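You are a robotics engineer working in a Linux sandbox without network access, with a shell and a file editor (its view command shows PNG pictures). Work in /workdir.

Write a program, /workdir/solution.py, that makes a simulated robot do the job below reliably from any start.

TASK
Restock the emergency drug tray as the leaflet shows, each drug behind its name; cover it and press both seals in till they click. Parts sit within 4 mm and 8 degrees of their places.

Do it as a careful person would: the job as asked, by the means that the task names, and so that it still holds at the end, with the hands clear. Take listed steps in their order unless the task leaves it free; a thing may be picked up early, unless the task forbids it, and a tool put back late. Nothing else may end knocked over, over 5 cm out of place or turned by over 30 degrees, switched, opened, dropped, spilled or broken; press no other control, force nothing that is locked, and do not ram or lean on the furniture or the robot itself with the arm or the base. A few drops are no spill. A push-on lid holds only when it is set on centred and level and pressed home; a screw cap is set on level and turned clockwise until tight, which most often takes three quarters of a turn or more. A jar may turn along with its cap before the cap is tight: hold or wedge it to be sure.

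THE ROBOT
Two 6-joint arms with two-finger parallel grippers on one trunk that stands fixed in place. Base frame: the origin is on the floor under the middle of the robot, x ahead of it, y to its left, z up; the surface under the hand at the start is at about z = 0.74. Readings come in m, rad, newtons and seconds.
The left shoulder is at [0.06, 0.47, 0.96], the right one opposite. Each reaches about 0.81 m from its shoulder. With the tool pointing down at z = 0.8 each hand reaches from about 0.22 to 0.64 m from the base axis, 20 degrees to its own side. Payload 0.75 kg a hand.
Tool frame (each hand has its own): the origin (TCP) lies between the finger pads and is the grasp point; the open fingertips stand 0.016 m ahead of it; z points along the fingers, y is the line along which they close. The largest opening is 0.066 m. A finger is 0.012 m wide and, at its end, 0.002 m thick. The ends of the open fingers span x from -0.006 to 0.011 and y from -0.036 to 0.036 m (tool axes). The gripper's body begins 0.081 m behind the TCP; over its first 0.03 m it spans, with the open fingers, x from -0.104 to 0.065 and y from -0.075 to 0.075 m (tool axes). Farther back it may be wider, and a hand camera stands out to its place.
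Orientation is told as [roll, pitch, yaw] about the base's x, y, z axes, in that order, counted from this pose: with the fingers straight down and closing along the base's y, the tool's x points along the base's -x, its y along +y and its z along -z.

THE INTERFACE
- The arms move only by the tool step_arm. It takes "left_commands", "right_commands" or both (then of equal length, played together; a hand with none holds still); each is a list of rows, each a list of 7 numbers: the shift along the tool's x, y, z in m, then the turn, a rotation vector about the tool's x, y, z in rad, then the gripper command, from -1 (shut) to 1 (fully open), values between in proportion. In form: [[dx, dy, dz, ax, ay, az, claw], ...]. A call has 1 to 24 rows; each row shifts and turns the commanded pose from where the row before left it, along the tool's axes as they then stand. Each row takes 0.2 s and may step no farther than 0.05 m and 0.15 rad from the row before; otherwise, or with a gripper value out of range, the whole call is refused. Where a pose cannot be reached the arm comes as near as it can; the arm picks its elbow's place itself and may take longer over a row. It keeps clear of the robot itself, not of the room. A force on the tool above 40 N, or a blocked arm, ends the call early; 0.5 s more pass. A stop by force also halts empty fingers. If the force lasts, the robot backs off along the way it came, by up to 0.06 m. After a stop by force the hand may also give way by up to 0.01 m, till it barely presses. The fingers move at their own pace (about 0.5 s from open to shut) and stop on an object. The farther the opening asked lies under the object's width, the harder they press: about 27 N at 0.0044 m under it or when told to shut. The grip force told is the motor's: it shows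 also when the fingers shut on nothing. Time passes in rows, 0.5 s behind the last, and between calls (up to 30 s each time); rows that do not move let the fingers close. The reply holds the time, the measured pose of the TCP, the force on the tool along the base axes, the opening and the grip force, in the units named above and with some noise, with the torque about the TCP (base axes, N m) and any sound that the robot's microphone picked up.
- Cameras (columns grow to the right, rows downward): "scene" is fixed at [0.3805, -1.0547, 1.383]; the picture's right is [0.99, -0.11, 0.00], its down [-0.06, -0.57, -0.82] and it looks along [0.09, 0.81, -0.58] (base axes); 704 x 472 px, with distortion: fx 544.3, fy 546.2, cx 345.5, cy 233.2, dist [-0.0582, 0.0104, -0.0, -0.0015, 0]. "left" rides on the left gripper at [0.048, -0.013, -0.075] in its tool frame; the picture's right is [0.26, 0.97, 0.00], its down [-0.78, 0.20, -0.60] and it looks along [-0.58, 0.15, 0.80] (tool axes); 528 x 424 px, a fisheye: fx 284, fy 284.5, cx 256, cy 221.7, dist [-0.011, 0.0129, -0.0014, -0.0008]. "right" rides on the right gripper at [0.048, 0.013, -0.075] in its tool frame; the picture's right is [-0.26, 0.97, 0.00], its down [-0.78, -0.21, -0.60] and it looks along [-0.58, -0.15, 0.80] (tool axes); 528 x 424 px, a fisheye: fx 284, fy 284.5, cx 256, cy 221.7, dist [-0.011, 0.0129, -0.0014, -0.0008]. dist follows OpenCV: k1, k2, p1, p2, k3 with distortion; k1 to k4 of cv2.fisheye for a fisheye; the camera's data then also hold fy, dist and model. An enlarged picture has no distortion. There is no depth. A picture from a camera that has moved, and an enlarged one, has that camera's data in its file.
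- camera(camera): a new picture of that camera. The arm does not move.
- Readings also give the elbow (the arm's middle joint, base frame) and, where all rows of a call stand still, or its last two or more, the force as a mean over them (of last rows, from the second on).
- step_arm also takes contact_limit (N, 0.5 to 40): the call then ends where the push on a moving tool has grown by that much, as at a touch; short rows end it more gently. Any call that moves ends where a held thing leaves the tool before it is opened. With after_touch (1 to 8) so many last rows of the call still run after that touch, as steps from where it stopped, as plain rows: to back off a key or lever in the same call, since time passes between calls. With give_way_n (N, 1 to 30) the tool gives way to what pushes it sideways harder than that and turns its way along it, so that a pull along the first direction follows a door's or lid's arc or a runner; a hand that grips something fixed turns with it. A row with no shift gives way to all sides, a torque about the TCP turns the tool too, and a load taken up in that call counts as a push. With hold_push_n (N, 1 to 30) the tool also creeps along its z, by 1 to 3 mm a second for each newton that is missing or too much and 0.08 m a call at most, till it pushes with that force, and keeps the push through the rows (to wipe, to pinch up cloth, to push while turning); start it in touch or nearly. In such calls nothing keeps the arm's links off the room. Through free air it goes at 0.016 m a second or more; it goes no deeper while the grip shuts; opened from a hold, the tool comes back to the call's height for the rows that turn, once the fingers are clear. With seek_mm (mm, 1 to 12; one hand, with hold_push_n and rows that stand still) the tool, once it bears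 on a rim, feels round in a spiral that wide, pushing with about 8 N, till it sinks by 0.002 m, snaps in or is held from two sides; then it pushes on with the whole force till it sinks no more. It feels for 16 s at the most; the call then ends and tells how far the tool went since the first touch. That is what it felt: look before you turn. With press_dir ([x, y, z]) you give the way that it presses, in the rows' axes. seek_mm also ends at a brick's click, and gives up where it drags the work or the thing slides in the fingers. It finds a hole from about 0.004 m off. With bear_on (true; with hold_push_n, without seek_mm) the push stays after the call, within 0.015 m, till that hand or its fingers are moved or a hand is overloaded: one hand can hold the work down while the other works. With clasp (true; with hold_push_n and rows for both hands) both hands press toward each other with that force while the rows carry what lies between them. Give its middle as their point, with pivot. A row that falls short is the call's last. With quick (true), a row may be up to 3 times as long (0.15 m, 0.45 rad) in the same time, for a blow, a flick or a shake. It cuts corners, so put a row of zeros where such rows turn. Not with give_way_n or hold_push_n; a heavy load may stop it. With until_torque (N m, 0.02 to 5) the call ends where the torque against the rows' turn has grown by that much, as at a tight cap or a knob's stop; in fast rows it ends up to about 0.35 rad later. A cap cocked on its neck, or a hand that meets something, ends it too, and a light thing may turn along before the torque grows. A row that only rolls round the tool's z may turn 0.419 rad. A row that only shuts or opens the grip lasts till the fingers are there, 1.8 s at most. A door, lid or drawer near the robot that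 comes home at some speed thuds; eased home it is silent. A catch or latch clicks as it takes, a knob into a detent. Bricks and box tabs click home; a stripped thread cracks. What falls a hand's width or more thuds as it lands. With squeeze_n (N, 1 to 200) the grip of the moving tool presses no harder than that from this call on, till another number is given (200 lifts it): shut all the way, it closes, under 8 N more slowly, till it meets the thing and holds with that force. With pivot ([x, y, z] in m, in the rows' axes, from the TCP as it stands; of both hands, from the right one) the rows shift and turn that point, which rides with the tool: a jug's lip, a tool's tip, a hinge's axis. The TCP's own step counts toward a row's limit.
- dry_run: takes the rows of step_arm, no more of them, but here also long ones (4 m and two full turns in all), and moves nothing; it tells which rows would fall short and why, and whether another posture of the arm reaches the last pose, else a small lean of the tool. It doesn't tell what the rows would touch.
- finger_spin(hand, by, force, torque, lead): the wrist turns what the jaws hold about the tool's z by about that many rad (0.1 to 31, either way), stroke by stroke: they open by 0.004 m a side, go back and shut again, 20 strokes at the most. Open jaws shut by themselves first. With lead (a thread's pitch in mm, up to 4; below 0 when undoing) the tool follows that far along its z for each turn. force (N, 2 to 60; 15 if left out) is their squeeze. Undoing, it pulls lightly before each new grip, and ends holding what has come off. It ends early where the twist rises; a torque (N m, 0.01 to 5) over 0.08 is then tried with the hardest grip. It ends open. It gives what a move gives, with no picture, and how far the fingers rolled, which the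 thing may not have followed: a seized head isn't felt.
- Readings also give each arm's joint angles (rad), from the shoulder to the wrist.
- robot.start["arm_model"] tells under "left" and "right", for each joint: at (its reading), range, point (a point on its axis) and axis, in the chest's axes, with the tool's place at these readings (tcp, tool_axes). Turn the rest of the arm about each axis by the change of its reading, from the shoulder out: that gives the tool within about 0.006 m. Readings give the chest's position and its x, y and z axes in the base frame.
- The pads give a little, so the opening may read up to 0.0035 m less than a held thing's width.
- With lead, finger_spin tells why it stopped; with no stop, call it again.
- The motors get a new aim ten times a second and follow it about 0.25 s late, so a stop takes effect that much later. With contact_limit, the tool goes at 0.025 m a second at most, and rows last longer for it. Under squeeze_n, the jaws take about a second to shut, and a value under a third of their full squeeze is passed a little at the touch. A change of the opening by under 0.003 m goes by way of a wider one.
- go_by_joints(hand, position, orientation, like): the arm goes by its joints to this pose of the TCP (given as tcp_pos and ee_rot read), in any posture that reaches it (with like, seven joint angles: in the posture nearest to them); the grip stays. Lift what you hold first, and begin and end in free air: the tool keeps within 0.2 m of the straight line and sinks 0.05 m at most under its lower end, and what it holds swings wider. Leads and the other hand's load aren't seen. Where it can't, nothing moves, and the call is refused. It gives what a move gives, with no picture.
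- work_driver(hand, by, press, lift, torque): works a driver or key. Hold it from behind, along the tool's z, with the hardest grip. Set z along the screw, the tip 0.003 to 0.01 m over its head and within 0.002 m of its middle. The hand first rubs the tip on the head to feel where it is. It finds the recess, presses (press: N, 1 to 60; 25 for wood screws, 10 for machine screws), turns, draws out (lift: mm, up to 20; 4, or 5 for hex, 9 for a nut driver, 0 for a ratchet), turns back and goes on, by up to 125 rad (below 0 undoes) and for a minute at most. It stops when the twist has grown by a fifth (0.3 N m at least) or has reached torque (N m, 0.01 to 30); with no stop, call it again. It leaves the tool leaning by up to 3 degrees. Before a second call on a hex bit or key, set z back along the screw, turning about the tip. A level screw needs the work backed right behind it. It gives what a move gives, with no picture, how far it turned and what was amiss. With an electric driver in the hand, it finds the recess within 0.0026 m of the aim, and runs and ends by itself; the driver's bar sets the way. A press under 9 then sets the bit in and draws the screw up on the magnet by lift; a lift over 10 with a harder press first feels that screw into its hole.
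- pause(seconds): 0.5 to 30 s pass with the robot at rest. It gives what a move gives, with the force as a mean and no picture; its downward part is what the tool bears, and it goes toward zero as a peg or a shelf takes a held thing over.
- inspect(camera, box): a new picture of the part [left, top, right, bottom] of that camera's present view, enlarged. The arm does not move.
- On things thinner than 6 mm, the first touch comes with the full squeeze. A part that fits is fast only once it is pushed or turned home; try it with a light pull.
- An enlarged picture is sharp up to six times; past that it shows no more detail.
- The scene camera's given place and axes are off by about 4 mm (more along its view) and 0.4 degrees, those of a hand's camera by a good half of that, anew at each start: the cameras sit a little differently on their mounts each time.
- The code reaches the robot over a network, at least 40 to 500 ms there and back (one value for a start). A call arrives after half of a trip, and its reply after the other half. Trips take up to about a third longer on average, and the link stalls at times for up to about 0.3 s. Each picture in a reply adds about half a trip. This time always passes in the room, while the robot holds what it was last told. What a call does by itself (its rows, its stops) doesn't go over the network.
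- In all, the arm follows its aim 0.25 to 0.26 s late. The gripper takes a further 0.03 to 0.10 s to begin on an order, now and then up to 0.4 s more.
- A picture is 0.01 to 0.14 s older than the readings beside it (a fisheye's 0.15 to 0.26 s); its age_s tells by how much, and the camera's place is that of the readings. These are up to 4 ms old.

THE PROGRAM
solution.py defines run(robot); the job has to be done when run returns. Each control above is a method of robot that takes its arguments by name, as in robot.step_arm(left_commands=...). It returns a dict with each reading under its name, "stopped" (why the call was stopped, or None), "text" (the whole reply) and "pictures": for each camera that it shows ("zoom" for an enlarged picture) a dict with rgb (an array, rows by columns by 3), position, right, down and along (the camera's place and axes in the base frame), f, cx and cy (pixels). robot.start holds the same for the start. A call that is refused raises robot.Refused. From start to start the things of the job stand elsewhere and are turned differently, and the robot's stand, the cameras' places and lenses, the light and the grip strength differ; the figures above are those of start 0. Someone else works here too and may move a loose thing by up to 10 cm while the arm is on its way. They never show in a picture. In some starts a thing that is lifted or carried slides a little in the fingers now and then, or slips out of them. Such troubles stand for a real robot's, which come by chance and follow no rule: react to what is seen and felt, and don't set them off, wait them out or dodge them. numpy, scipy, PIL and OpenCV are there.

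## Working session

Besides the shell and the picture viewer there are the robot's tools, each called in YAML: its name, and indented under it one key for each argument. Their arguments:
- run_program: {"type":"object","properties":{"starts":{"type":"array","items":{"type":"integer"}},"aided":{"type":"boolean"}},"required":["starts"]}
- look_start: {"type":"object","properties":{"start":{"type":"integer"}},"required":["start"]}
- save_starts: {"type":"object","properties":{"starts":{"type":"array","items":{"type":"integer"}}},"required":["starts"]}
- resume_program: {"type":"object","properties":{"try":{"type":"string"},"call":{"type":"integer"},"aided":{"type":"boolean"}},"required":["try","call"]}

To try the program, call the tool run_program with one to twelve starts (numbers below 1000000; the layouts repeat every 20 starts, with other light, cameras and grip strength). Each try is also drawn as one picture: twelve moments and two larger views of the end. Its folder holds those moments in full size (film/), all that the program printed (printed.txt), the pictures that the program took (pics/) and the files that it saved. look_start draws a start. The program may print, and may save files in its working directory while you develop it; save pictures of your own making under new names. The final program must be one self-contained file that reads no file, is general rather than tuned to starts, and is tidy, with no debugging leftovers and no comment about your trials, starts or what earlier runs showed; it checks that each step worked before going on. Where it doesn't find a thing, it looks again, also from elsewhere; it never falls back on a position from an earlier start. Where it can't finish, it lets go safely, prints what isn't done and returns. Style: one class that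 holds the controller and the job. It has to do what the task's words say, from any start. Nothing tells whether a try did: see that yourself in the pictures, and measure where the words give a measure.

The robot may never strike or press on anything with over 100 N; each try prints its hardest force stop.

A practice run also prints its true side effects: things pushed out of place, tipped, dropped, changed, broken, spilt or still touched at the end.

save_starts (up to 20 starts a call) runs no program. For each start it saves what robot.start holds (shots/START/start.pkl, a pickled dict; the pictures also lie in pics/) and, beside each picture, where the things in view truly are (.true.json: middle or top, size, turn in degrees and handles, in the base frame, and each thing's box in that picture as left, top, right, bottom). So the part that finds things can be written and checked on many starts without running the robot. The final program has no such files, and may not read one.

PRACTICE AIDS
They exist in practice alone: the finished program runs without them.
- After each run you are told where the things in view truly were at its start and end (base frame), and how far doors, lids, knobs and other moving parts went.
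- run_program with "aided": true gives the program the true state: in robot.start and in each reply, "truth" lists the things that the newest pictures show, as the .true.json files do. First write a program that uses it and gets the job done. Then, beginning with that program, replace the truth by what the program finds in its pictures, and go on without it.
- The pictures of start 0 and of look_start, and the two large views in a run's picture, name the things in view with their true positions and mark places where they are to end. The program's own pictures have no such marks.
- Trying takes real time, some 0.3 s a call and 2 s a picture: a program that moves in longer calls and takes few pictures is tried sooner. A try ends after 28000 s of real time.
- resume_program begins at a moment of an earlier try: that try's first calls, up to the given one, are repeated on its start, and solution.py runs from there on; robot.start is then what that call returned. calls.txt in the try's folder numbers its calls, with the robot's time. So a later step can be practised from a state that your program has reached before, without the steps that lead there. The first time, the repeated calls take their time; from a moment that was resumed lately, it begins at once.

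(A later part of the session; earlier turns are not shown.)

run_program:
  starts: [102,103,104,105,106,107,108,109,110,111,112,113]

```text
start 102: the program ran to its end; ended at 859 s after 515 calls; force stops 0; side effects: none; picture: runs/039_start102/film.png
truly, at the start (base frame, m): emergency drug tray middle [0.499, -0.261, 0.757], turned -90.0 degrees; adrenaline vial middle [0.383, -0.026, 0.772], turned -115.0 degrees; adrenaline vial middle [0.328, 0.028, 0.772], turned -78.0 degrees; adrenaline vial middle [0.438, 0.082, 0.772], turned -91.0 degrees; atropine vial middle [0.383, 0.136, 0.772], turned -104.0 degrees; atropine vial middle [0.438, -0.026, 0.772], turned -67.0 degrees; atropine vial middle [0.328, 0.136, 0.772], turned -80.0 degrees; naloxone vial middle [0.383, 0.082, 0.772], turned -93.0 degrees; naloxone vial middle [0.438, 0.028, 0.772], turned -106.0 degrees; amiodarone vial middle [0.328, -0.026, 0.772], turned -69.0 degrees; amiodarone vial middle [0.438, 0.136, 0.772], turned -82.0 degrees; lidocaine vial middle [0.328, 0.082, 0.772], turned -95.0 degrees; lidocaine vial middle [0.383, 0.028, 0.772], turned -108.0 degrees; glucose vial middle [0.503, 0.127, 0.782], turned -98.0 degrees; calcium carton middle [0.573, 0.125, 0.779], turned -85.0 degrees; glucose vial middle [0.503, 0.052, 0.782], turned -78.0 degrees
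truly, at the end (base frame, m): emergency drug tray middle [0.499, -0.261, 0.757], turned -90.0 degrees; adrenaline vial middle [0.444, -0.156, 0.78], turned -116.0 degrees; adrenaline vial middle [0.444, -0.197, 0.78], turned -69.0 degrees; adrenaline vial middle [0.442, -0.24, 0.78], turned -82.0 degrees; atropine vial middle [0.443, -0.365, 0.78], turned -105.0 degrees; atropine vial middle [0.443, -0.282, 0.78], turned -57.0 degrees; atropine vial middle [0.444, -0.323, 0.78], turned -81.0 degrees; naloxone vial middle [0.495, -0.199, 0.78], turned -124.0 degrees; naloxone vial middle [0.496, -0.157, 0.78], turned -107.0 degrees; amiodarone vial middle [0.495, -0.24, 0.78], turned -59.0 degrees; amiodarone vial middle [0.495, -0.283, 0.78], turned -83.0 degrees; lidocaine vial middle [0.495, -0.324, 0.78], turned -96.0 degrees; lidocaine vial middle [0.495, -0.366, 0.78], turned -99.0 degrees; glucose vial middle [0.556, -0.227, 0.79], turned -98.0 degrees; calcium carton middle [0.555, -0.295, 0.787], turned -91.0 degrees; glucose vial middle [0.557, -0.163, 0.79], turned -78.0 degrees
The tray is stocked, covered and sealed.

start 103: the program ran to its end; ended at 771 s after 512 calls; force stops 0; side effects: none; picture: runs/039_start103/film.png
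truly, at the start (base frame, m): emergency drug tray middle [0.459, -0.256, 0.757], turned -94.0 degrees; adrenaline vial middle [0.383, -0.026, 0.772], turned -115.0 degrees; adrenaline vial middle [0.328, 0.028, 0.772], turned -78.0 degrees; adrenaline vial middle [0.438, 0.082, 0.772], turned -91.0 degrees; atropine vial middle [0.383, 0.136, 0.772], turned -104.0 degrees; atropine vial middle [0.438, -0.026, 0.772], turned -67.0 degrees; atropine vial middle [0.328, 0.136, 0.772], turned -80.0 degrees; naloxone vial middle [0.383, 0.082, 0.772], turned -93.0 degrees; naloxone vial middle [0.438, 0.028, 0.772], turned -106.0 degrees; amiodarone vial middle [0.328, -0.026, 0.772], turned -69.0 degrees; amiodarone vial middle [0.438, 0.136, 0.772], turned -82.0 degrees; lidocaine vial middle [0.328, 0.082, 0.772], turned -95.0 degrees; lidocaine vial middle [0.383, 0.028, 0.772], turned -108.0 degrees; glucose vial middle [0.503, 0.127, 0.782], turned -98.0 degrees; calcium carton middle [0.573, 0.125, 0.779], turned -85.0 degrees; glucose vial middle [0.503, 0.052, 0.782], turned -78.0 degrees
truly, at the end (base frame, m): emergency drug tray middle [0.459, -0.256, 0.757], turned -94.0 degrees; adrenaline vial middle [0.406, -0.19, 0.78], turned -98.0 degrees; adrenaline vial middle [0.409, -0.148, 0.78], turned -81.0 degrees; adrenaline vial middle [0.403, -0.231, 0.78], turned -74.0 degrees; atropine vial middle [0.395, -0.356, 0.78], turned -107.0 degrees; atropine vial middle [0.401, -0.273, 0.78], turned -50.0 degrees; atropine vial middle [0.398, -0.315, 0.78], turned -73.0 degrees; naloxone vial middle [0.458, -0.193, 0.78], turned -136.0 degrees; naloxone vial middle [0.461, -0.151, 0.78], turned -119.0 degrees; amiodarone vial middle [0.455, -0.235, 0.78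], turned -72.0 degrees; amiodarone vial middle [0.452, -0.276, 0.78], turned -76.0 degrees; lidocaine vial middle [0.45, -0.318, 0.78], turned -98.0 degrees; lidocaine vial middle [0.447, -0.36, 0.78], turned -111.0 degrees; glucose vial middle [0.517, -0.226, 0.79], turned -101.0 degrees; calcium carton middle [0.512, -0.293, 0.787], turned -94.0 degrees; glucose vial middle [0.521, -0.162, 0.79], turned -81.0 degrees
The tray is stocked, covered and sealed.

start 104: the program ran to its end; ended at 913 s after 569 calls; force stops 0; side effects: none; picture: runs/039_start104/film.png
truly, at the start (base frame, m): emergency drug tray middle [0.479, -0.244, 0.757], turned -88.0 degrees; adrenaline vial middle [0.383, -0.026, 0.772], turned -115.0 degrees; adrenaline vial middle [0.328, 0.028, 0.772], turned -78.0 degrees; adrenaline vial middle [0.438, 0.082, 0.772], turned -91.0 degrees; atropine vial middle [0.383, 0.136, 0.772], turned -104.0 degrees; atropine vial middle [0.438, -0.026, 0.772], turned -67.0 degrees; atropine vial middle [0.328, 0.136, 0.772], turned -80.0 degrees; naloxone vial middle [0.383, 0.082, 0.772], turned -93.0 degrees; naloxone vial middle [0.438, 0.028, 0.772], turned -106.0 degrees; amiodarone vial middle [0.328, -0.026, 0.772], turned -69.0 degrees; amiodarone vial middle [0.438, 0.136, 0.772], turned -82.0 degrees; lidocaine vial middle [0.328, 0.082, 0.772], turned -95.0 degrees; lidocaine vial middle [0.383, 0.028, 0.772], turned -108.0 degrees; glucose vial middle [0.503, 0.127, 0.782], turned -98.0 degrees; calcium carton middle [0.573, 0.125, 0.779], turned -85.0 degrees; glucose vial middle [0.503, 0.052, 0.782], turned -78.0 degrees
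truly, at the end (base frame, m): emergency drug tray middle [0.479, -0.244, 0.757], turned -88.0 degrees; adrenaline vial middle [0.418, -0.141, 0.78], turned -114.0 degrees; adrenaline vial middle [0.42, -0.182, 0.78], turned -68.0 degrees; adrenaline vial middle [0.421, -0.226, 0.78], turned -71.0 degrees; atropine vial middle [0.425, -0.35, 0.78], turned -103.0 degrees; atropine vial middle [0.423, -0.268, 0.78], turned -55.0 degrees; atropine vial middle [0.424, -0.308, 0.78], turned -79.0 degrees; naloxone vial middle [0.472, -0.182, 0.78], turned -102.0 degrees; naloxone vial middle [0.471, -0.14, 0.78], turned -105.0 degrees; amiodarone vial middle [0.473, -0.223, 0.78], turned -58.0 degrees; amiodarone vial middle [0.476, -0.266, 0.78], turned -80.0 degrees; lidocaine vial middle [0.476, -0.307, 0.78], turned -104.0 degrees; lidocaine vial middle [0.478, -0.348, 0.78], turned -107.0 degrees; glucose vial middle [0.533, -0.208, 0.79], turned -97.0 degrees; calcium carton middle [0.536, -0.276, 0.787], turned -88.0 degrees; glucose vial middle [0.531, -0.144, 0.79], turned -77.0 degrees
The tray is stocked, covered and sealed.

start 105: the program ran to its end; ended at 888 s after 579 calls; force stops 0; side effects: none; picture: runs/039_start105/film.png
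truly, at the start (base frame, m): emergency drug tray middle [0.447, -0.264, 0.757], turned -76.0 degrees; adrenaline vial middle [0.383, -0.026, 0.772], turned -115.0 degrees; adrenaline vial middle [0.328, 0.028, 0.772], turned -78.0 degrees; adrenaline vial middle [0.438, 0.082, 0.772], turned -91.0 degrees; atropine vial middle [0.383, 0.136, 0.772], turned -104.0 degrees; atropine vial middle [0.438, -0.026, 0.772], turned -67.0 degrees; atropine vial middle [0.328, 0.136, 0.772], turned -80.0 degrees; naloxone vial middle [0.383, 0.082, 0.772], turned -93.0 degrees; naloxone vial middle [0.438, 0.028, 0.772], turned -106.0 degrees; amiodarone vial middle [0.328, -0.026, 0.772], turned -69.0 degrees; amiodarone vial middle [0.438, 0.136, 0.772], turned -82.0 degrees; lidocaine vial middle [0.328, 0.082, 0.772], turned -95.0 degrees; lidocaine vial middle [0.383, 0.028, 0.772], turned -108.0 degrees; glucose vial middle [0.503, 0.127, 0.782], turned -98.0 degrees; calcium carton middle [0.573, 0.125, 0.779], turned -85.0 degrees; glucose vial middle [0.503, 0.052, 0.782], turned -78.0 degrees
truly, at the end (base frame, m): emergency drug tray middle [0.447, -0.264, 0.757], turned -76.0 degrees; adrenaline vial middle [0.367, -0.177, 0.78], turned -102.0 degrees; adrenaline vial middle [0.378, -0.218, 0.78], turned -54.0 degrees; adrenaline vial middle [0.388, -0.259, 0.78], turned -66.0 degrees; atropine vial middle [0.419, -0.381, 0.78], turned -89.0 degrees; atropine vial middle [0.398, -0.299, 0.78], turned -41.0 degrees; atropine vial middle [0.408, -0.34, 0.78], turned -63.0 degrees; naloxone vial middle [0.428, -0.205, 0.78], turned -80.0 degrees; naloxone vial middle [0.418, -0.165, 0.78], turned -110.0 degrees; amiodarone vial middle [0.438, -0.246, 0.78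], turned -55.0 degrees; amiodarone vial middle [0.449, -0.287, 0.78], turned -58.0 degrees; lidocaine vial middle [0.459, -0.327, 0.78], turned -81.0 degrees; lidocaine vial middle [0.469, -0.368, 0.78], turned -83.0 degrees; glucose vial middle [0.493, -0.218, 0.79], turned -83.0 degrees; calcium carton middle [0.511, -0.283, 0.787], turned -76.0 degrees; glucose vial middle [0.478, -0.157, 0.79], turned -64.0 degrees
The tray is stocked, covered and sealed.

start 106: the program ran to its end; ended at 842 s after 538 calls; force stops 0; side effects: none; picture: runs/039_start106/film.png
truly, at the start (base frame, m): emergency drug tray middle [0.46, -0.252, 0.757], turned -90.0 degrees; adrenaline vial middle [0.383, -0.026, 0.772], turned -115.0 degrees; adrenaline vial middle [0.328, 0.028, 0.772], turned -78.0 degrees; adrenaline vial middle [0.438, 0.082, 0.772], turned -91.0 degrees; atropine vial middle [0.383, 0.136, 0.772], turned -104.0 degrees; atropine vial middle [0.438, -0.026, 0.772], turned -67.0 degrees; atropine vial middle [0.328, 0.136, 0.772], turned -80.0 degrees; naloxone vial middle [0.383, 0.082, 0.772], turned -93.0 degrees; naloxone vial middle [0.438, 0.028, 0.772], turned -106.0 degrees; amiodarone vial middle [0.328, -0.026, 0.772], turned -69.0 degrees; amiodarone vial middle [0.438, 0.136, 0.772], turned -82.0 degrees; lidocaine vial middle [0.328, 0.082, 0.772], turned -95.0 degrees; lidocaine vial middle [0.383, 0.028, 0.772], turned -108.0 degrees; glucose vial middle [0.503, 0.127, 0.782], turned -98.0 degrees; calcium carton middle [0.573, 0.125, 0.779], turned -85.0 degrees; glucose vial middle [0.503, 0.052, 0.782], turned -78.0 degrees
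truly, at the end (base frame, m): emergency drug tray middle [0.46, -0.252, 0.757], turned -90.0 degrees; adrenaline vial middle [0.405, -0.188, 0.78], turned -95.0 degrees; adrenaline vial middle [0.405, -0.147, 0.78], turned -81.0 degrees; adrenaline vial middle [0.405, -0.23, 0.78], turned -74.0 degrees; atropine vial middle [0.405, -0.356, 0.78], turned -104.0 degrees; atropine vial middle [0.405, -0.273, 0.78], turned -50.0 degrees; atropine vial middle [0.405, -0.314, 0.78], turned -80.0 degrees; naloxone vial middle [0.457, -0.146, 0.78], turned -104.0 degrees; naloxone vial middle [0.457, -0.188, 0.78], turned -106.0 degrees; amiodarone vial middle [0.457, -0.231, 0.78], turned -69.0 degrees; amiodarone vial middle [0.457, -0.272, 0.78], turned -74.0 degrees; lidocaine vial middle [0.457, -0.314, 0.78], turned -96.0 degrees; lidocaine vial middle [0.457, -0.356, 0.78], turned -116.0 degrees; glucose vial middle [0.518, -0.218, 0.79], turned -98.0 degrees; calcium carton middle [0.517, -0.285, 0.787], turned -90.0 degrees; glucose vial middle [0.518, -0.155, 0.79], turned -69.0 degrees
The tray is stocked, covered and sealed.

start 107: the program ran to its end; ended at 841 s after 544 calls; force stops 0; side effects: none; picture: runs/039_start107/film.png
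truly, at the start (base frame, m): emergency drug tray middle [0.464, -0.252, 0.757], turned -88.0 degrees; adrenaline vial middle [0.383, -0.026, 0.772], turned -115.0 degrees; adrenaline vial middle [0.328, 0.028, 0.772], turned -78.0 degrees; adrenaline vial middle [0.438, 0.082, 0.772], turned -91.0 degrees; atropine vial middle [0.383, 0.136, 0.772], turned -104.0 degrees; atropine vial middle [0.438, -0.026, 0.772], turned -67.0 degrees; atropine vial middle [0.328, 0.136, 0.772], turned -80.0 degrees; naloxone vial middle [0.383, 0.082, 0.772], turned -93.0 degrees; naloxone vial middle [0.438, 0.028, 0.772], turned -106.0 degrees; amiodarone vial middle [0.328, -0.026, 0.772], turned -69.0 degrees; amiodarone vial middle [0.438, 0.136, 0.772], turned -82.0 degrees; lidocaine vial middle [0.328, 0.082, 0.772], turned -95.0 degrees; lidocaine vial middle [0.383, 0.028, 0.772], turned -108.0 degrees; glucose vial middle [0.503, 0.127, 0.782], turned -98.0 degrees; calcium carton middle [0.573, 0.125, 0.779], turned -85.0 degrees; glucose vial middle [0.503, 0.052, 0.782], turned -78.0 degrees
truly, at the end (base frame, m): emergency drug tray middle [0.464, -0.252, 0.757], turned -88.0 degrees; adrenaline vial middle [0.405, -0.149, 0.78], turned -113.0 degrees; adrenaline vial middle [0.407, -0.191, 0.78], turned -66.0 degrees; adrenaline vial middle [0.408, -0.233, 0.78], turned -70.0 degrees; atropine vial middle [0.412, -0.358, 0.78], turned -100.0 degrees; atropine vial middle [0.409, -0.274, 0.78], turned -53.0 degrees; atropine vial middle [0.411, -0.316, 0.78], turned -77.0 degrees; naloxone vial middle [0.459, -0.189, 0.78], turned -91.0 degrees; naloxone vial middle [0.457, -0.147, 0.78], turned -104.0 degrees; amiodarone vial middle [0.459, -0.231,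 0.78], turned -68.0 degrees; amiodarone vial middle [0.461, -0.273, 0.78], turned -79.0 degrees; lidocaine vial middle [0.461, -0.314, 0.78], turned -92.0 degrees; lidocaine vial middle [0.464, -0.357, 0.78], turned -106.0 degrees; glucose vial middle [0.52, -0.216, 0.79], turned -96.0 degrees; calcium carton middle [0.522, -0.283, 0.787], turned -88.0 degrees; glucose vial middle [0.518, -0.152, 0.79], turned -66.0 degrees
The tray is stocked, covered and sealed.

start 108: the program ran to its end; ended at 819 s after 512 calls; force stops 0; side effects: none; picture: runs/039_start108/film.png
truly, at the start (base frame, m): emergency drug tray middle [0.451, -0.27, 0.757], turned -92.0 degrees; adrenaline vial middle [0.383, -0.026, 0.772], turned -115.0 degrees; adrenaline vial middle [0.328, 0.028, 0.772], turned -78.0 degrees; adrenaline vial middle [0.438, 0.082, 0.772], turned -91.0 degrees; atropine vial middle [0.383, 0.136, 0.772], turned -104.0 degrees; atropine vial middle [0.438, -0.026, 0.772], turned -67.0 degrees; atropine vial middle [0.328, 0.136, 0.772], turned -80.0 degrees; naloxone vial middle [0.383, 0.082, 0.772], turned -93.0 degrees; naloxone vial middle [0.438, 0.028, 0.772], turned -106.0 degrees; amiodarone vial middle [0.328, -0.026, 0.772], turned -69.0 degrees; amiodarone vial middle [0.438, 0.136, 0.772], turned -82.0 degrees; lidocaine vial middle [0.328, 0.082, 0.772], turned -95.0 degrees; lidocaine vial middle [0.383, 0.028, 0.772], turned -108.0 degrees; glucose vial middle [0.503, 0.127, 0.782], turned -98.0 degrees; calcium carton middle [0.573, 0.125, 0.779], turned -85.0 degrees; glucose vial middle [0.503, 0.052, 0.782], turned -78.0 degrees
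truly, at the end (base frame, m): emergency drug tray middle [0.451, -0.27, 0.757], turned -92.0 degrees; adrenaline vial middle [0.4, -0.163, 0.78], turned -119.0 degrees; adrenaline vial middle [0.398, -0.205, 0.78], turned -71.0 degrees; adrenaline vial middle [0.396, -0.246, 0.78], turned -64.0 degrees; atropine vial middle [0.391, -0.371, 0.78], turned -107.0 degrees; atropine vial middle [0.395, -0.288, 0.78], turned -50.0 degrees; atropine vial middle [0.393, -0.33, 0.78], turned -73.0 degrees; naloxone vial middle [0.452, -0.165, 0.78], turned -107.0 degrees; naloxone vial middle [0.45, -0.206, 0.78], turned -109.0 degrees; amiodarone vial middle [0.449, -0.248, 0.78], turned -61.0 degrees; amiodarone vial middle [0.446, -0.29, 0.78], turned -86.0 degrees; lidocaine vial middle [0.444, -0.332, 0.78], turned -98.0 degrees; lidocaine vial middle [0.443, -0.374, 0.78], turned -90.0 degrees; glucose vial middle [0.51, -0.239, 0.79], turned -101.0 degrees; calcium carton middle [0.507, -0.307, 0.787], turned -93.0 degrees; glucose vial middle [0.512, -0.174, 0.79], turned -71.0 degrees
The tray is stocked, covered and sealed.

start 109: the program ran to its end; ended at 843 s after 495 calls; force stops 0; side effects: none; picture: runs/039_start109/film.png
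truly, at the start (base frame, m): emergency drug tray middle [0.453, -0.245, 0.757], turned -92.0 degrees; adrenaline vial middle [0.383, -0.026, 0.772], turned -115.0 degrees; adrenaline vial middle [0.328, 0.028, 0.772], turned -78.0 degrees; adrenaline vial middle [0.438, 0.082, 0.772], turned -91.0 degrees; atropine vial middle [0.383, 0.136, 0.772], turned -104.0 degrees; atropine vial middle [0.438, -0.026, 0.772], turned -67.0 degrees; atropine vial middle [0.328, 0.136, 0.772], turned -80.0 degrees; naloxone vial middle [0.383, 0.082, 0.772], turned -93.0 degrees; naloxone vial middle [0.438, 0.028, 0.772], turned -106.0 degrees; amiodarone vial middle [0.328, -0.026, 0.772], turned -69.0 degrees; amiodarone vial middle [0.438, 0.136, 0.772], turned -82.0 degrees; lidocaine vial middle [0.328, 0.082, 0.772], turned -95.0 degrees; lidocaine vial middle [0.383, 0.028, 0.772], turned -108.0 degrees; glucose vial middle [0.503, 0.127, 0.782], turned -98.0 degrees; calcium carton middle [0.573, 0.125, 0.779], turned -85.0 degrees; glucose vial middle [0.503, 0.052, 0.782], turned -78.0 degrees
truly, at the end (base frame, m): emergency drug tray middle [0.453, -0.245, 0.757], turned -92.0 degrees; adrenaline vial middle [0.401, -0.138, 0.78], turned -118.0 degrees; adrenaline vial middle [0.398, -0.18, 0.78], turned -71.0 degrees; adrenaline vial middle [0.397, -0.222, 0.78], turned -74.0 degrees; atropine vial middle [0.392, -0.348, 0.78], turned -109.0 degrees; atropine vial middle [0.395, -0.263, 0.78], turned -59.0 degrees; atropine vial middle [0.394, -0.305, 0.78], turned -73.0 degrees; naloxone vial middle [0.45, -0.182, 0.78], turned -106.0 degrees; naloxone vial middle [0.452, -0.14, 0.78], turned -119.0 degrees; amiodarone vial middle [0.448, -0.223, 0.78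], turned -54.0 degrees; amiodarone vial middle [0.447, -0.265, 0.78], turned -81.0 degrees; lidocaine vial middle [0.446, -0.308, 0.78], turned -89.0 degrees; lidocaine vial middle [0.445, -0.349, 0.78], turned -100.0 degrees; glucose vial middle [0.51, -0.213, 0.79], turned -99.0 degrees; calcium carton middle [0.508, -0.28, 0.787], turned -92.0 degrees; glucose vial middle [0.511, -0.149, 0.79], turned -80.0 degrees
The tray is stocked, covered and sealed.

start 110: the program ran to its end; ended at 812 s after 530 calls; force stops 0; side effects: none; picture: runs/039_start110/film.png
truly, at the start (base frame, m): emergency drug tray middle [0.487, -0.281, 0.757], turned -88.0 degrees; adrenaline vial middle [0.383, -0.026, 0.772], turned -115.0 degrees; adrenaline vial middle [0.328, 0.028, 0.772], turned -78.0 degrees; adrenaline vial middle [0.438, 0.082, 0.772], turned -91.0 degrees; atropine vial middle [0.383, 0.136, 0.772], turned -104.0 degrees; atropine vial middle [0.438, -0.026, 0.772], turned -67.0 degrees; atropine vial middle [0.328, 0.136, 0.772], turned -80.0 degrees; naloxone vial middle [0.383, 0.082, 0.772], turned -93.0 degrees; naloxone vial middle [0.438, 0.028, 0.772], turned -106.0 degrees; amiodarone vial middle [0.328, -0.026, 0.772], turned -69.0 degrees; amiodarone vial middle [0.438, 0.136, 0.772], turned -82.0 degrees; lidocaine vial middle [0.328, 0.082, 0.772], turned -95.0 degrees; lidocaine vial middle [0.383, 0.028, 0.772], turned -108.0 degrees; glucose vial middle [0.503, 0.127, 0.782], turned -98.0 degrees; calcium carton middle [0.573, 0.125, 0.779], turned -85.0 degrees; glucose vial middle [0.503, 0.052, 0.782], turned -78.0 degrees
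truly, at the end (base frame, m): emergency drug tray middle [0.487, -0.281, 0.757], turned -88.0 degrees; adrenaline vial middle [0.429, -0.177, 0.78], turned -114.0 degrees; adrenaline vial middle [0.429, -0.22, 0.78], turned -67.0 degrees; adrenaline vial middle [0.43, -0.262, 0.78], turned -70.0 degrees; atropine vial middle [0.436, -0.388, 0.78], turned -101.0 degrees; atropine vial middle [0.432, -0.303, 0.78], turned -55.0 degrees; atropine vial middle [0.433, -0.346, 0.78], turned -69.0 degrees; naloxone vial middle [0.482, -0.218, 0.78], turned -92.0 degrees; naloxone vial middle [0.48, -0.176, 0.78], turned -104.0 degrees; amiodarone vial middle [0.482, -0.26, 0.78], turned -67.0 degrees; amiodarone vial middle [0.484, -0.303, 0.78], turned -71.0 degrees; lidocaine vial middle [0.486, -0.345, 0.78], turned -94.0 degrees; lidocaine vial middle [0.487, -0.386, 0.78], turned -86.0 degrees; glucose vial middle [0.542, -0.245, 0.79], turned -96.0 degrees; calcium carton middle [0.545, -0.314, 0.787], turned -88.0 degrees; glucose vial middle [0.54, -0.181, 0.79], turned -75.0 degrees
The tray is stocked, covered and sealed.

start 111: the program ran to its end; ended at 916 s after 512 calls; force stops 0; side effects: none; picture: runs/039_start111/film.png
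truly, at the start (base frame, m): emergency drug tray middle [0.502, -0.247, 0.757], turned -89.0 degrees; adrenaline vial middle [0.383, -0.026, 0.772], turned -115.0 degrees; adrenaline vial middle [0.328, 0.028, 0.772], turned -78.0 degrees; adrenaline vial middle [0.438, 0.082, 0.772], turned -91.0 degrees; atropine vial middle [0.383, 0.136, 0.772], turned -104.0 degrees; atropine vial middle [0.438, -0.026, 0.772], turned -67.0 degrees; atropine vial middle [0.328, 0.136, 0.772], turned -80.0 degrees; naloxone vial middle [0.383, 0.082, 0.772], turned -93.0 degrees; naloxone vial middle [0.438, 0.028, 0.772], turned -106.0 degrees; amiodarone vial middle [0.328, -0.026, 0.772], turned -69.0 degrees; amiodarone vial middle [0.438, 0.136, 0.772], turned -82.0 degrees; lidocaine vial middle [0.328, 0.082, 0.772], turned -95.0 degrees; lidocaine vial middle [0.383, 0.028, 0.772], turned -108.0 degrees; glucose vial middle [0.503, 0.127, 0.782], turned -98.0 degrees; calcium carton middle [0.573, 0.125, 0.779], turned -85.0 degrees; glucose vial middle [0.503, 0.052, 0.782], turned -78.0 degrees
truly, at the end (base frame, m): emergency drug tray middle [0.503, -0.247, 0.757], turned -89.0 degrees; adrenaline vial middle [0.445, -0.184, 0.78], turned -95.0 degrees; adrenaline vial middle [0.446, -0.142, 0.78], turned -78.0 degrees; adrenaline vial middle [0.446, -0.226, 0.78], turned -83.0 degrees; atropine vial middle [0.447, -0.351, 0.78], turned -104.0 degrees; atropine vial middle [0.446, -0.269, 0.78], turned -56.0 degrees; atropine vial middle [0.446, -0.31, 0.78], turned -80.0 degrees; naloxone vial middle [0.498, -0.183, 0.78], turned -102.0 degrees; naloxone vial middle [0.497, -0.141, 0.78], turned -106.0 degrees; amiodarone vial middle [0.498, -0.225, 0.78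], turned -69.0 degrees; amiodarone vial middle [0.498, -0.267, 0.78], turned -91.0 degrees; lidocaine vial middle [0.499, -0.309, 0.78], turned -94.0 degrees; lidocaine vial middle [0.5, -0.351, 0.78], turned -98.0 degrees; glucose vial middle [0.559, -0.212, 0.79], turned -97.0 degrees; calcium carton middle [0.559, -0.28, 0.787], turned -89.0 degrees; glucose vial middle [0.558, -0.149, 0.79], turned -87.0 degrees
The tray is stocked, covered and sealed.

start 112: the program ran to its end; ended at 1052 s after 562 calls; force stops 0; side effects: none; picture: runs/039_start112/film.png
truly, at the start (base frame, m): emergency drug tray middle [0.472, -0.243, 0.757], turned -90.0 degrees; adrenaline vial middle [0.385, -0.035, 0.772], turned -114.0 degrees; adrenaline vial middle [0.33, 0.018, 0.772], turned -77.0 degrees; adrenaline vial middle [0.439, 0.074, 0.772], turned -90.0 degrees; atropine vial middle [0.383, 0.127, 0.772], turned -103.0 degrees; atropine vial middle [0.44, -0.034, 0.772], turned -66.0 degrees; atropine vial middle [0.328, 0.126, 0.772], turned -79.0 degrees; naloxone vial middle [0.384, 0.073, 0.772], turned -92.0 degrees; naloxone vial middle [0.44, 0.02, 0.772], turned -105.0 degrees; amiodarone vial middle [0.33, -0.036, 0.772], turned -68.0 degrees; amiodarone vial middle [0.438, 0.128, 0.772], turned -81.0 degrees; lidocaine vial middle [0.329, 0.072, 0.772], turned -94.0 degrees; lidocaine vial middle [0.385, 0.019, 0.772], turned -107.0 degrees; glucose vial middle [0.503, 0.119, 0.782], turned -97.0 degrees; calcium carton middle [0.573, 0.118, 0.779], turned -84.0 degrees; glucose vial middle [0.504, 0.044, 0.782], turned -77.0 degrees
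truly, at the end (base frame, m): emergency drug tray middle [0.472, -0.243, 0.757], turned -90.0 degrees; adrenaline vial middle [0.415, -0.18, 0.78], turned -94.0 degrees; adrenaline vial middle [0.415, -0.138, 0.78], turned -78.0 degrees; adrenaline vial middle [0.415, -0.222, 0.78], turned -71.0 degrees; atropine vial middle [0.417, -0.348, 0.78], turned -104.0 degrees; atropine vial middle [0.415, -0.264, 0.78], turned -47.0 degrees; atropine vial middle [0.416, -0.306, 0.78], turned -69.0 degrees; naloxone vial middle [0.467, -0.18, 0.78], turned -92.0 degrees; naloxone vial middle [0.467, -0.137, 0.78], turned -105.0 degrees; amiodarone vial middle [0.468, -0.221, 0.78], turned -68.0 degrees; amiodarone vial middle [0.467, -0.264, 0.78], turned -92.0 degrees; lidocaine vial middle [0.469, -0.306, 0.78], turned -94.0 degrees; lidocaine vial middle [0.468, -0.347, 0.78], turned -107.0 degrees; glucose vial middle [0.528, -0.208, 0.79], turned -97.0 degrees; calcium carton middle [0.528, -0.276, 0.787], turned -90.0 degrees; glucose vial middle [0.528, -0.144, 0.79], turned -78.0 degrees
Trouble: the magnesium is no longer where it was
The tray is stocked, covered and sealed.

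start 113: the program ran to its end; ended at 1040 s after 618 calls; force stops 0; side effects: none; picture: runs/039_start113/film.png
truly, at the start (base frame, m): emergency drug tray middle [0.463, -0.279, 0.757], turned -87.0 degrees; adrenaline vial middle [0.383, -0.026, 0.772], turned -115.0 degrees; adrenaline vial middle [0.328, 0.028, 0.772], turned -78.0 degrees; adrenaline vial middle [0.438, 0.082, 0.772], turned -91.0 degrees; atropine vial middle [0.383, 0.136, 0.772], turned -104.0 degrees; atropine vial middle [0.438, -0.026, 0.772], turned -67.0 degrees; atropine vial middle [0.328, 0.136, 0.772], turned -80.0 degrees; naloxone vial middle [0.383, 0.082, 0.772], turned -93.0 degrees; naloxone vial middle [0.438, 0.028, 0.772], turned -106.0 degrees; amiodarone vial middle [0.328, -0.026, 0.772], turned -69.0 degrees; amiodarone vial middle [0.438, 0.136, 0.772], turned -82.0 degrees; lidocaine vial middle [0.328, 0.082, 0.772], turned -95.0 degrees; lidocaine vial middle [0.383, 0.028, 0.772], turned -108.0 degrees; glucose vial middle [0.503, 0.127, 0.782], turned -98.0 degrees; calcium carton middle [0.573, 0.125, 0.779], turned -85.0 degrees; glucose vial middle [0.503, 0.052, 0.782], turned -78.0 degrees
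truly, at the end (base frame, m): emergency drug tray middle [0.463, -0.279, 0.757], turned -87.0 degrees; adrenaline vial middle [0.401, -0.178, 0.78], turned -113.0 degrees; adrenaline vial middle [0.404, -0.22, 0.78], turned -66.0 degrees; adrenaline vial middle [0.407, -0.262, 0.78], turned -59.0 degrees; atropine vial middle [0.414, -0.386, 0.78], turned -105.0 degrees; atropine vial middle [0.409, -0.303, 0.78], turned -46.0 degrees; atropine vial middle [0.411, -0.346, 0.78], turned -77.0 degrees; naloxone vial middle [0.455, -0.217, 0.78], turned -127.0 degrees; naloxone vial middle [0.454, -0.174, 0.78], turned -104.0 degrees; amiodarone vial middle [0.458, -0.259, 0.78], turned -67.0 degrees; amiodarone vial middle [0.461, -0.301, 0.78], turned -71.0 degrees; lidocaine vial middle [0.463, -0.342, 0.78], turned -92.0 degrees; lidocaine vial middle [0.465, -0.384, 0.78], turned -82.0 degrees; glucose vial middle [0.519, -0.243, 0.79], turned -96.0 degrees; calcium carton middle [0.522, -0.309, 0.787], turned -87.0 degrees; glucose vial middle [0.516, -0.178, 0.79], turned -76.0 degrees
Trouble: the glucose slipped out of the fingers
Trouble: the right hand was stopped: stopped in row 1 (right hand): the held thing left the tool; the commanded pose is now the measured one
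Trouble: the fingers did not close on the seal
Trouble: no hand can take the seal to its place
Trouble: no hand can take the seal to its place
Not done: 1 x press in a seal.
```

View /workdir/runs/039_start113/film.png

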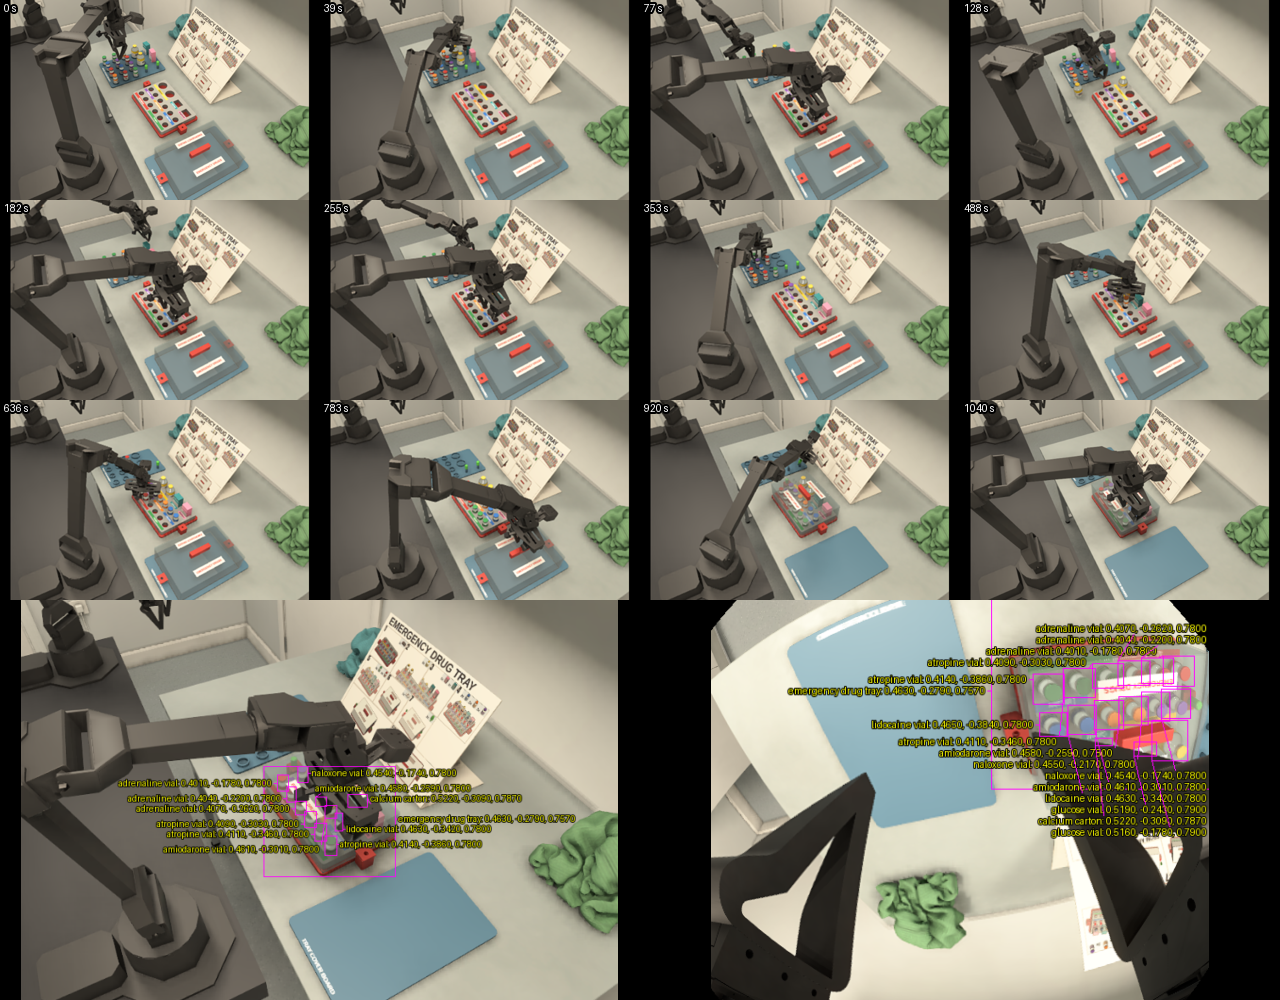

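```bash
cd /workdir; ls runs/039_start113; ls runs/039_start113/pics | tail -30; tail -110 runs/039_start113/calls.txt | cut -c1-220
```

```text
calls.txt
film
film.png
pics
printed.txt
solution.py
643_zoom.json
643_zoom.png
645_zoom.json
645_zoom.png
647_zoom.json
647_zoom.png
649_zoom.json
649_zoom.png
651_zoom.json
651_zoom.png
653_zoom.json
653_zoom.png
656_zoom.json
656_zoom.png
658_zoom.json
658_zoom.png
660_zoom.json
660_zoom.png
662_zoom.json
662_zoom.png
664_zoom.json
664_zoom.png
666_zoom.json
666_zoom.png
668_zoom.json
668_zoom.png
672_zoom.json
672_zoom.png
674_zoom.json
674_zoom.png
509 848.4 s step_arm
510 852.9 s step_arm
511 853.1 s inspect
512 856.0 s step_arm
513 856.1 s inspect
514 858.2 s step_arm
515 860.0 s step_arm
516 861.9 s step_arm
517 863.2 s step_arm
518 864.0 s step_arm
519 865.1 s step_arm
520 867.1 s step_arm
521 872.7 s step_arm
522 873.8 s step_arm
523 873.9 s inspect
524 875.6 s step_arm
525 877.6 s step_arm
526 879.6 s step_arm
527 881.7 s step_arm
528 883.1 s step_arm
529 884.6 s step_arm
530 886.0 s step_arm
531 887.9 s step_arm
532 888.1 s inspect
533 891.0 s step_arm
534 891.2 s inspect
535 893.6 s step_arm
536 895.5 s step_arm
537 896.7 s step_arm
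538 898.4 s step_arm
539 900.2 s step_arm
540 902.1 s step_arm
541 906.0 s step_arm
542 908.3 s step_arm
543 908.4 s inspect
544 910.6 s step_arm
545 914.9 s step_arm
546 915.0 s inspect
547 915.5 s dry_run
548 917.7 s step_arm
549 919.6 s step_arm
550 921.8 s step_arm
551 923.0 s step_arm
552 925.6 s step_arm
553 926.5 s step_arm
554 927.7 s step_arm
555 929.5 s step_arm
556 933.4 s step_arm
557 935.7 s step_arm
558 935.9 s inspect
559 937.8 s step_arm
560 938.0 s inspect
561 940.4 s step_arm
562 940.5 s inspect
563 943.3 s step_arm
564 943.5 s inspect
565 945.7 s step_arm
566 945.8 s inspect
567 948.0 s step_arm
568 951.3 s step_arm
569 951.5 s inspect
570 953.6 s step_arm
571 953.8 s inspect
572 956.0 s step_arm
573 956.1 s inspect
574 958.1 s step_arm
575 958.3 s inspect
576 961.1 s step_arm
577 961.2 s inspect
578 963.8 s step_arm
579 964.0 s inspect
580 967.8 s step_arm
581 967.9 s inspect
582 971.0 s step_arm
583 974.3 s step_arm
584 974.5 s inspect
585 977.8 s step_arm
586 978.0 s inspect
587 987.2 s step_arm
588 987.4 s inspect
589 989.4 s step_arm
590 989.5 s inspect
591 991.9 s step_arm
592 992.1 s inspect
593 994.8 s step_arm
594 995.0 s inspect
595 997.2 s step_arm
596 997.4 s inspect
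597 999.5 s step_arm
598 1002.8 s step_arm
599 1003.0 s inspect
600 1005.1 s step_arm
601 1005.3 s inspect
602 1007.5 s step_arm
603 1007.6 s inspect
604 1009.6 s step_arm
605 1009.8 s inspect
606 1012.5 s step_arm
607 1012.7 s inspect
608 1015.5 s step_arm
609 1015.6 s inspect
610 1019.4 s step_arm
611 1019.6 s inspect
612 1022.6 s step_arm
613 1025.8 s step_arm
614 1026.0 s inspect
615 1029.3 s step_arm
616 1029.5 s inspect
617 1037.5 s step_arm
618 1040.2 s step_arm
```

```bash
cd /workdir && python3 - <<'E'
import cv2,glob,numpy as np,os
calls=[l.split() for l in open('runs/039_start113/calls.txt')]
pc=[c for c in calls if len(c)>3 and c[3] in('inspect','camera')]
fs=sorted(glob.glob('runs/039_start113/pics/*.png'))
print(len(pc),len(fs), fs[:4])
fs=fs[-len(pc):] if len(fs)>=len(pc) else fs
pairs=list(zip(pc[-len(fs):],fs))
sel=[(c,f) for c,f in pairs if 480<=int(c[0])<=566]
ims=[]
for c,f in sel:
    im=cv2.resize(cv2.imread(f),(380,380)); cv2.putText(im,c[0]+' '+os.path.basename(f),(4,16),0,.55,(0,0,255),2); ims.append(im)
print([(c[0],os.path.basename(f)) for c,f in sel])
while len(ims)%4: ims.append(np.zeros_like(ims[0]))
cv2.imwrite('w/a.png',np.vstack([np.hstack(ims[i:i+4]) for i in range(0,len(ims),4)]))
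E
sed -n 478,510p runs/039_start113/calls.txt | tr '\n' ';'
```

```text
117 120 ['runs/039_start113/pics/000_left.png', 'runs/039_start113/pics/000_right.png', 'runs/039_start113/pics/000_scene.png', 'runs/039_start113/pics/003_zoom.png']
[('482', '535_zoom.png'), ('484', '537_zoom.png'), ('493', '546_zoom.png'), ('496', '549_zoom.png'), ('499', '553_zoom.png'), ('511', '565_zoom.png'), ('513', '567_zoom.png'), ('523', '578_zoom.png'), ('532', '587_zoom.png'), ('534', '589_zoom.png'), ('543', '598_zoom.png'), ('546', '601_zoom.png'), ('558', '614_zoom.png'), ('560', '616_zoom.png'), ('562', '618_zoom.png'), ('564', '620_zoom.png'), ('566', '622_zoom.png')]
478 793.9 s step_arm;479 795.5 s step_arm;480 797.6 s step_arm;481 801.3 s step_arm;482 801.5 s inspect;483 804.3 s step_arm;484 804.5 s inspect;485 806.5 s step_arm;486 808.4 s step_arm;487 810.3 s step_arm;488 811.6 s step_arm;489 812.9 s step_arm;490 813.9 s step_arm;491 815.6 s step_arm;492 818.7 s step_arm;493 818.8 s inspect;494 821.1 s step_arm;495 823.3 s step_arm;496 823.5 s inspect;497 826.2 s step_arm;498 830.3 s step_arm;499 830.5 s inspect;500 832.3 s step_arm;501 834.1 s step_arm;502 836.2 s step_arm;503 838.3 s step_arm;504 840.3 s step_arm;505 841.6 s step_arm;506 843.3 s step_arm;507 844.7 s step_arm;508 846.5 s step_arm;509 848.4 s step_arm;510 852.9 s step_arm;
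```

View /workdir/w/a.png

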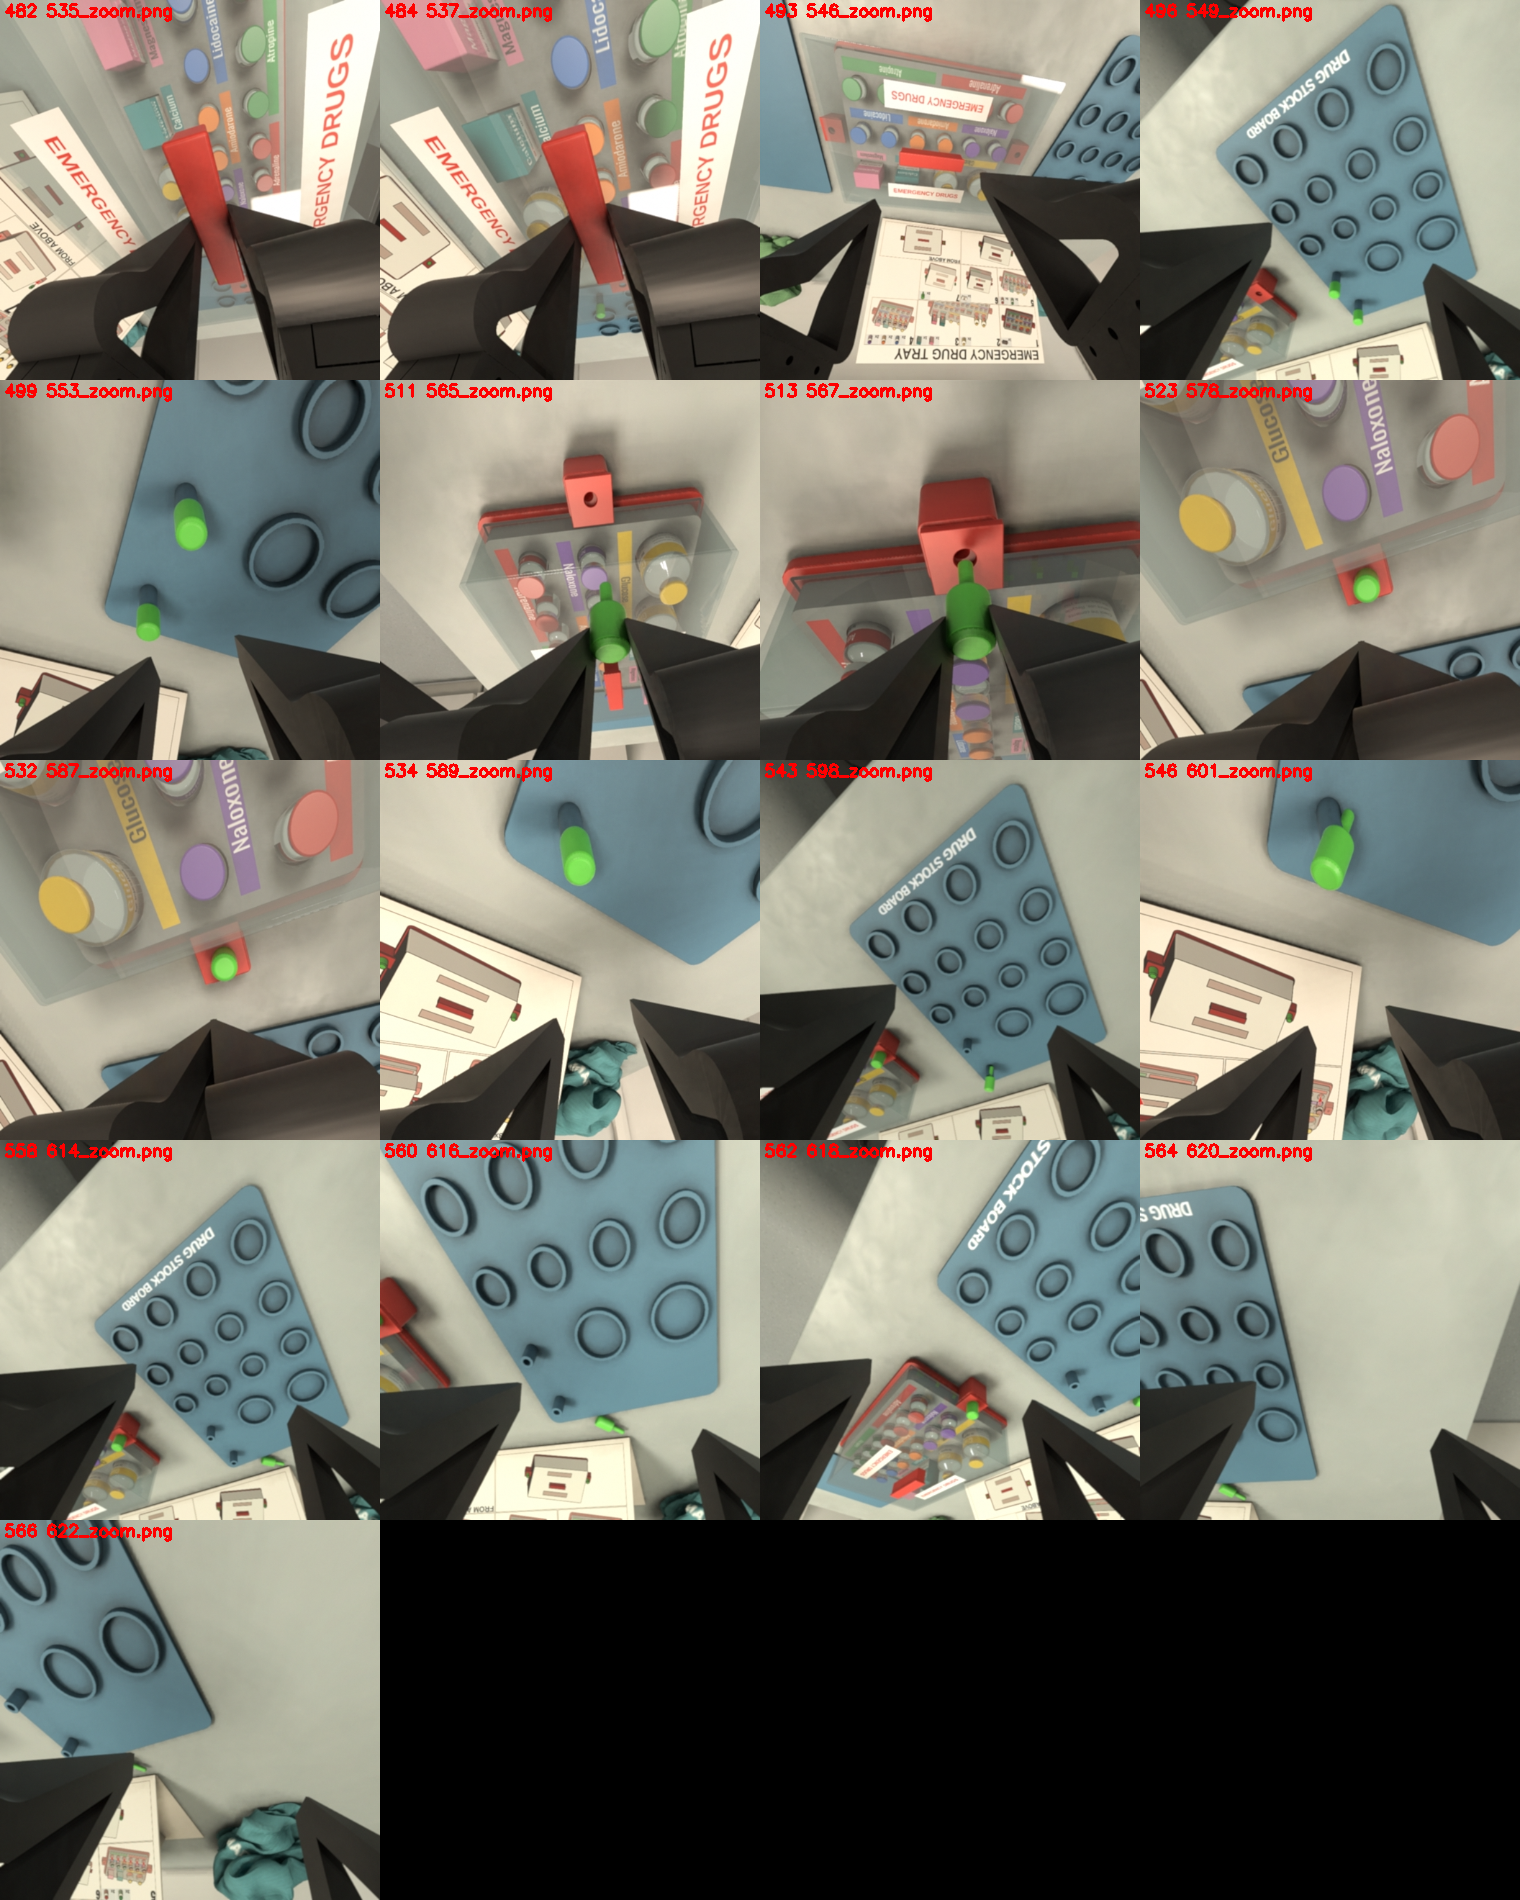

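```bash
cd /workdir && cat > solution.py <<'E'
import cv2, numpy as np
def run(robot):
    s = robot.start
    print({k: s[k] for k in s if k.startswith('right_') })
    ims = []
    def snap(tag):
        im = np.asarray(robot.inspect(camera='right', box=[215, 175, 335, 295])['pictures']['zoom']['rgb'])[..., ::-1]
        im = cv2.resize(im, (480, 480)); cv2.putText(im, tag, (4, 18), 0, .6, (0, 0, 255), 2); ims.append(im)
    snap('open')
    for n in (6, 10, 14, 20, 200):
        r = robot.step_arm(right_commands=[[0, 0, 0, 0, 0, 0, -1]] * 2, squeeze_n=n)
        print(n, r['right_opening'], r['right_finger_force'], r['stopped'], r['right_tcp_pos'], r['right_contact_force'])
        snap(f"{n} {r['right_opening']*1e3:.1f}")
    cv2.imwrite('p0.png', np.vstack([np.hstack(ims[:3]), np.hstack(ims[3:])]))
E
```

```text
(no output)
```

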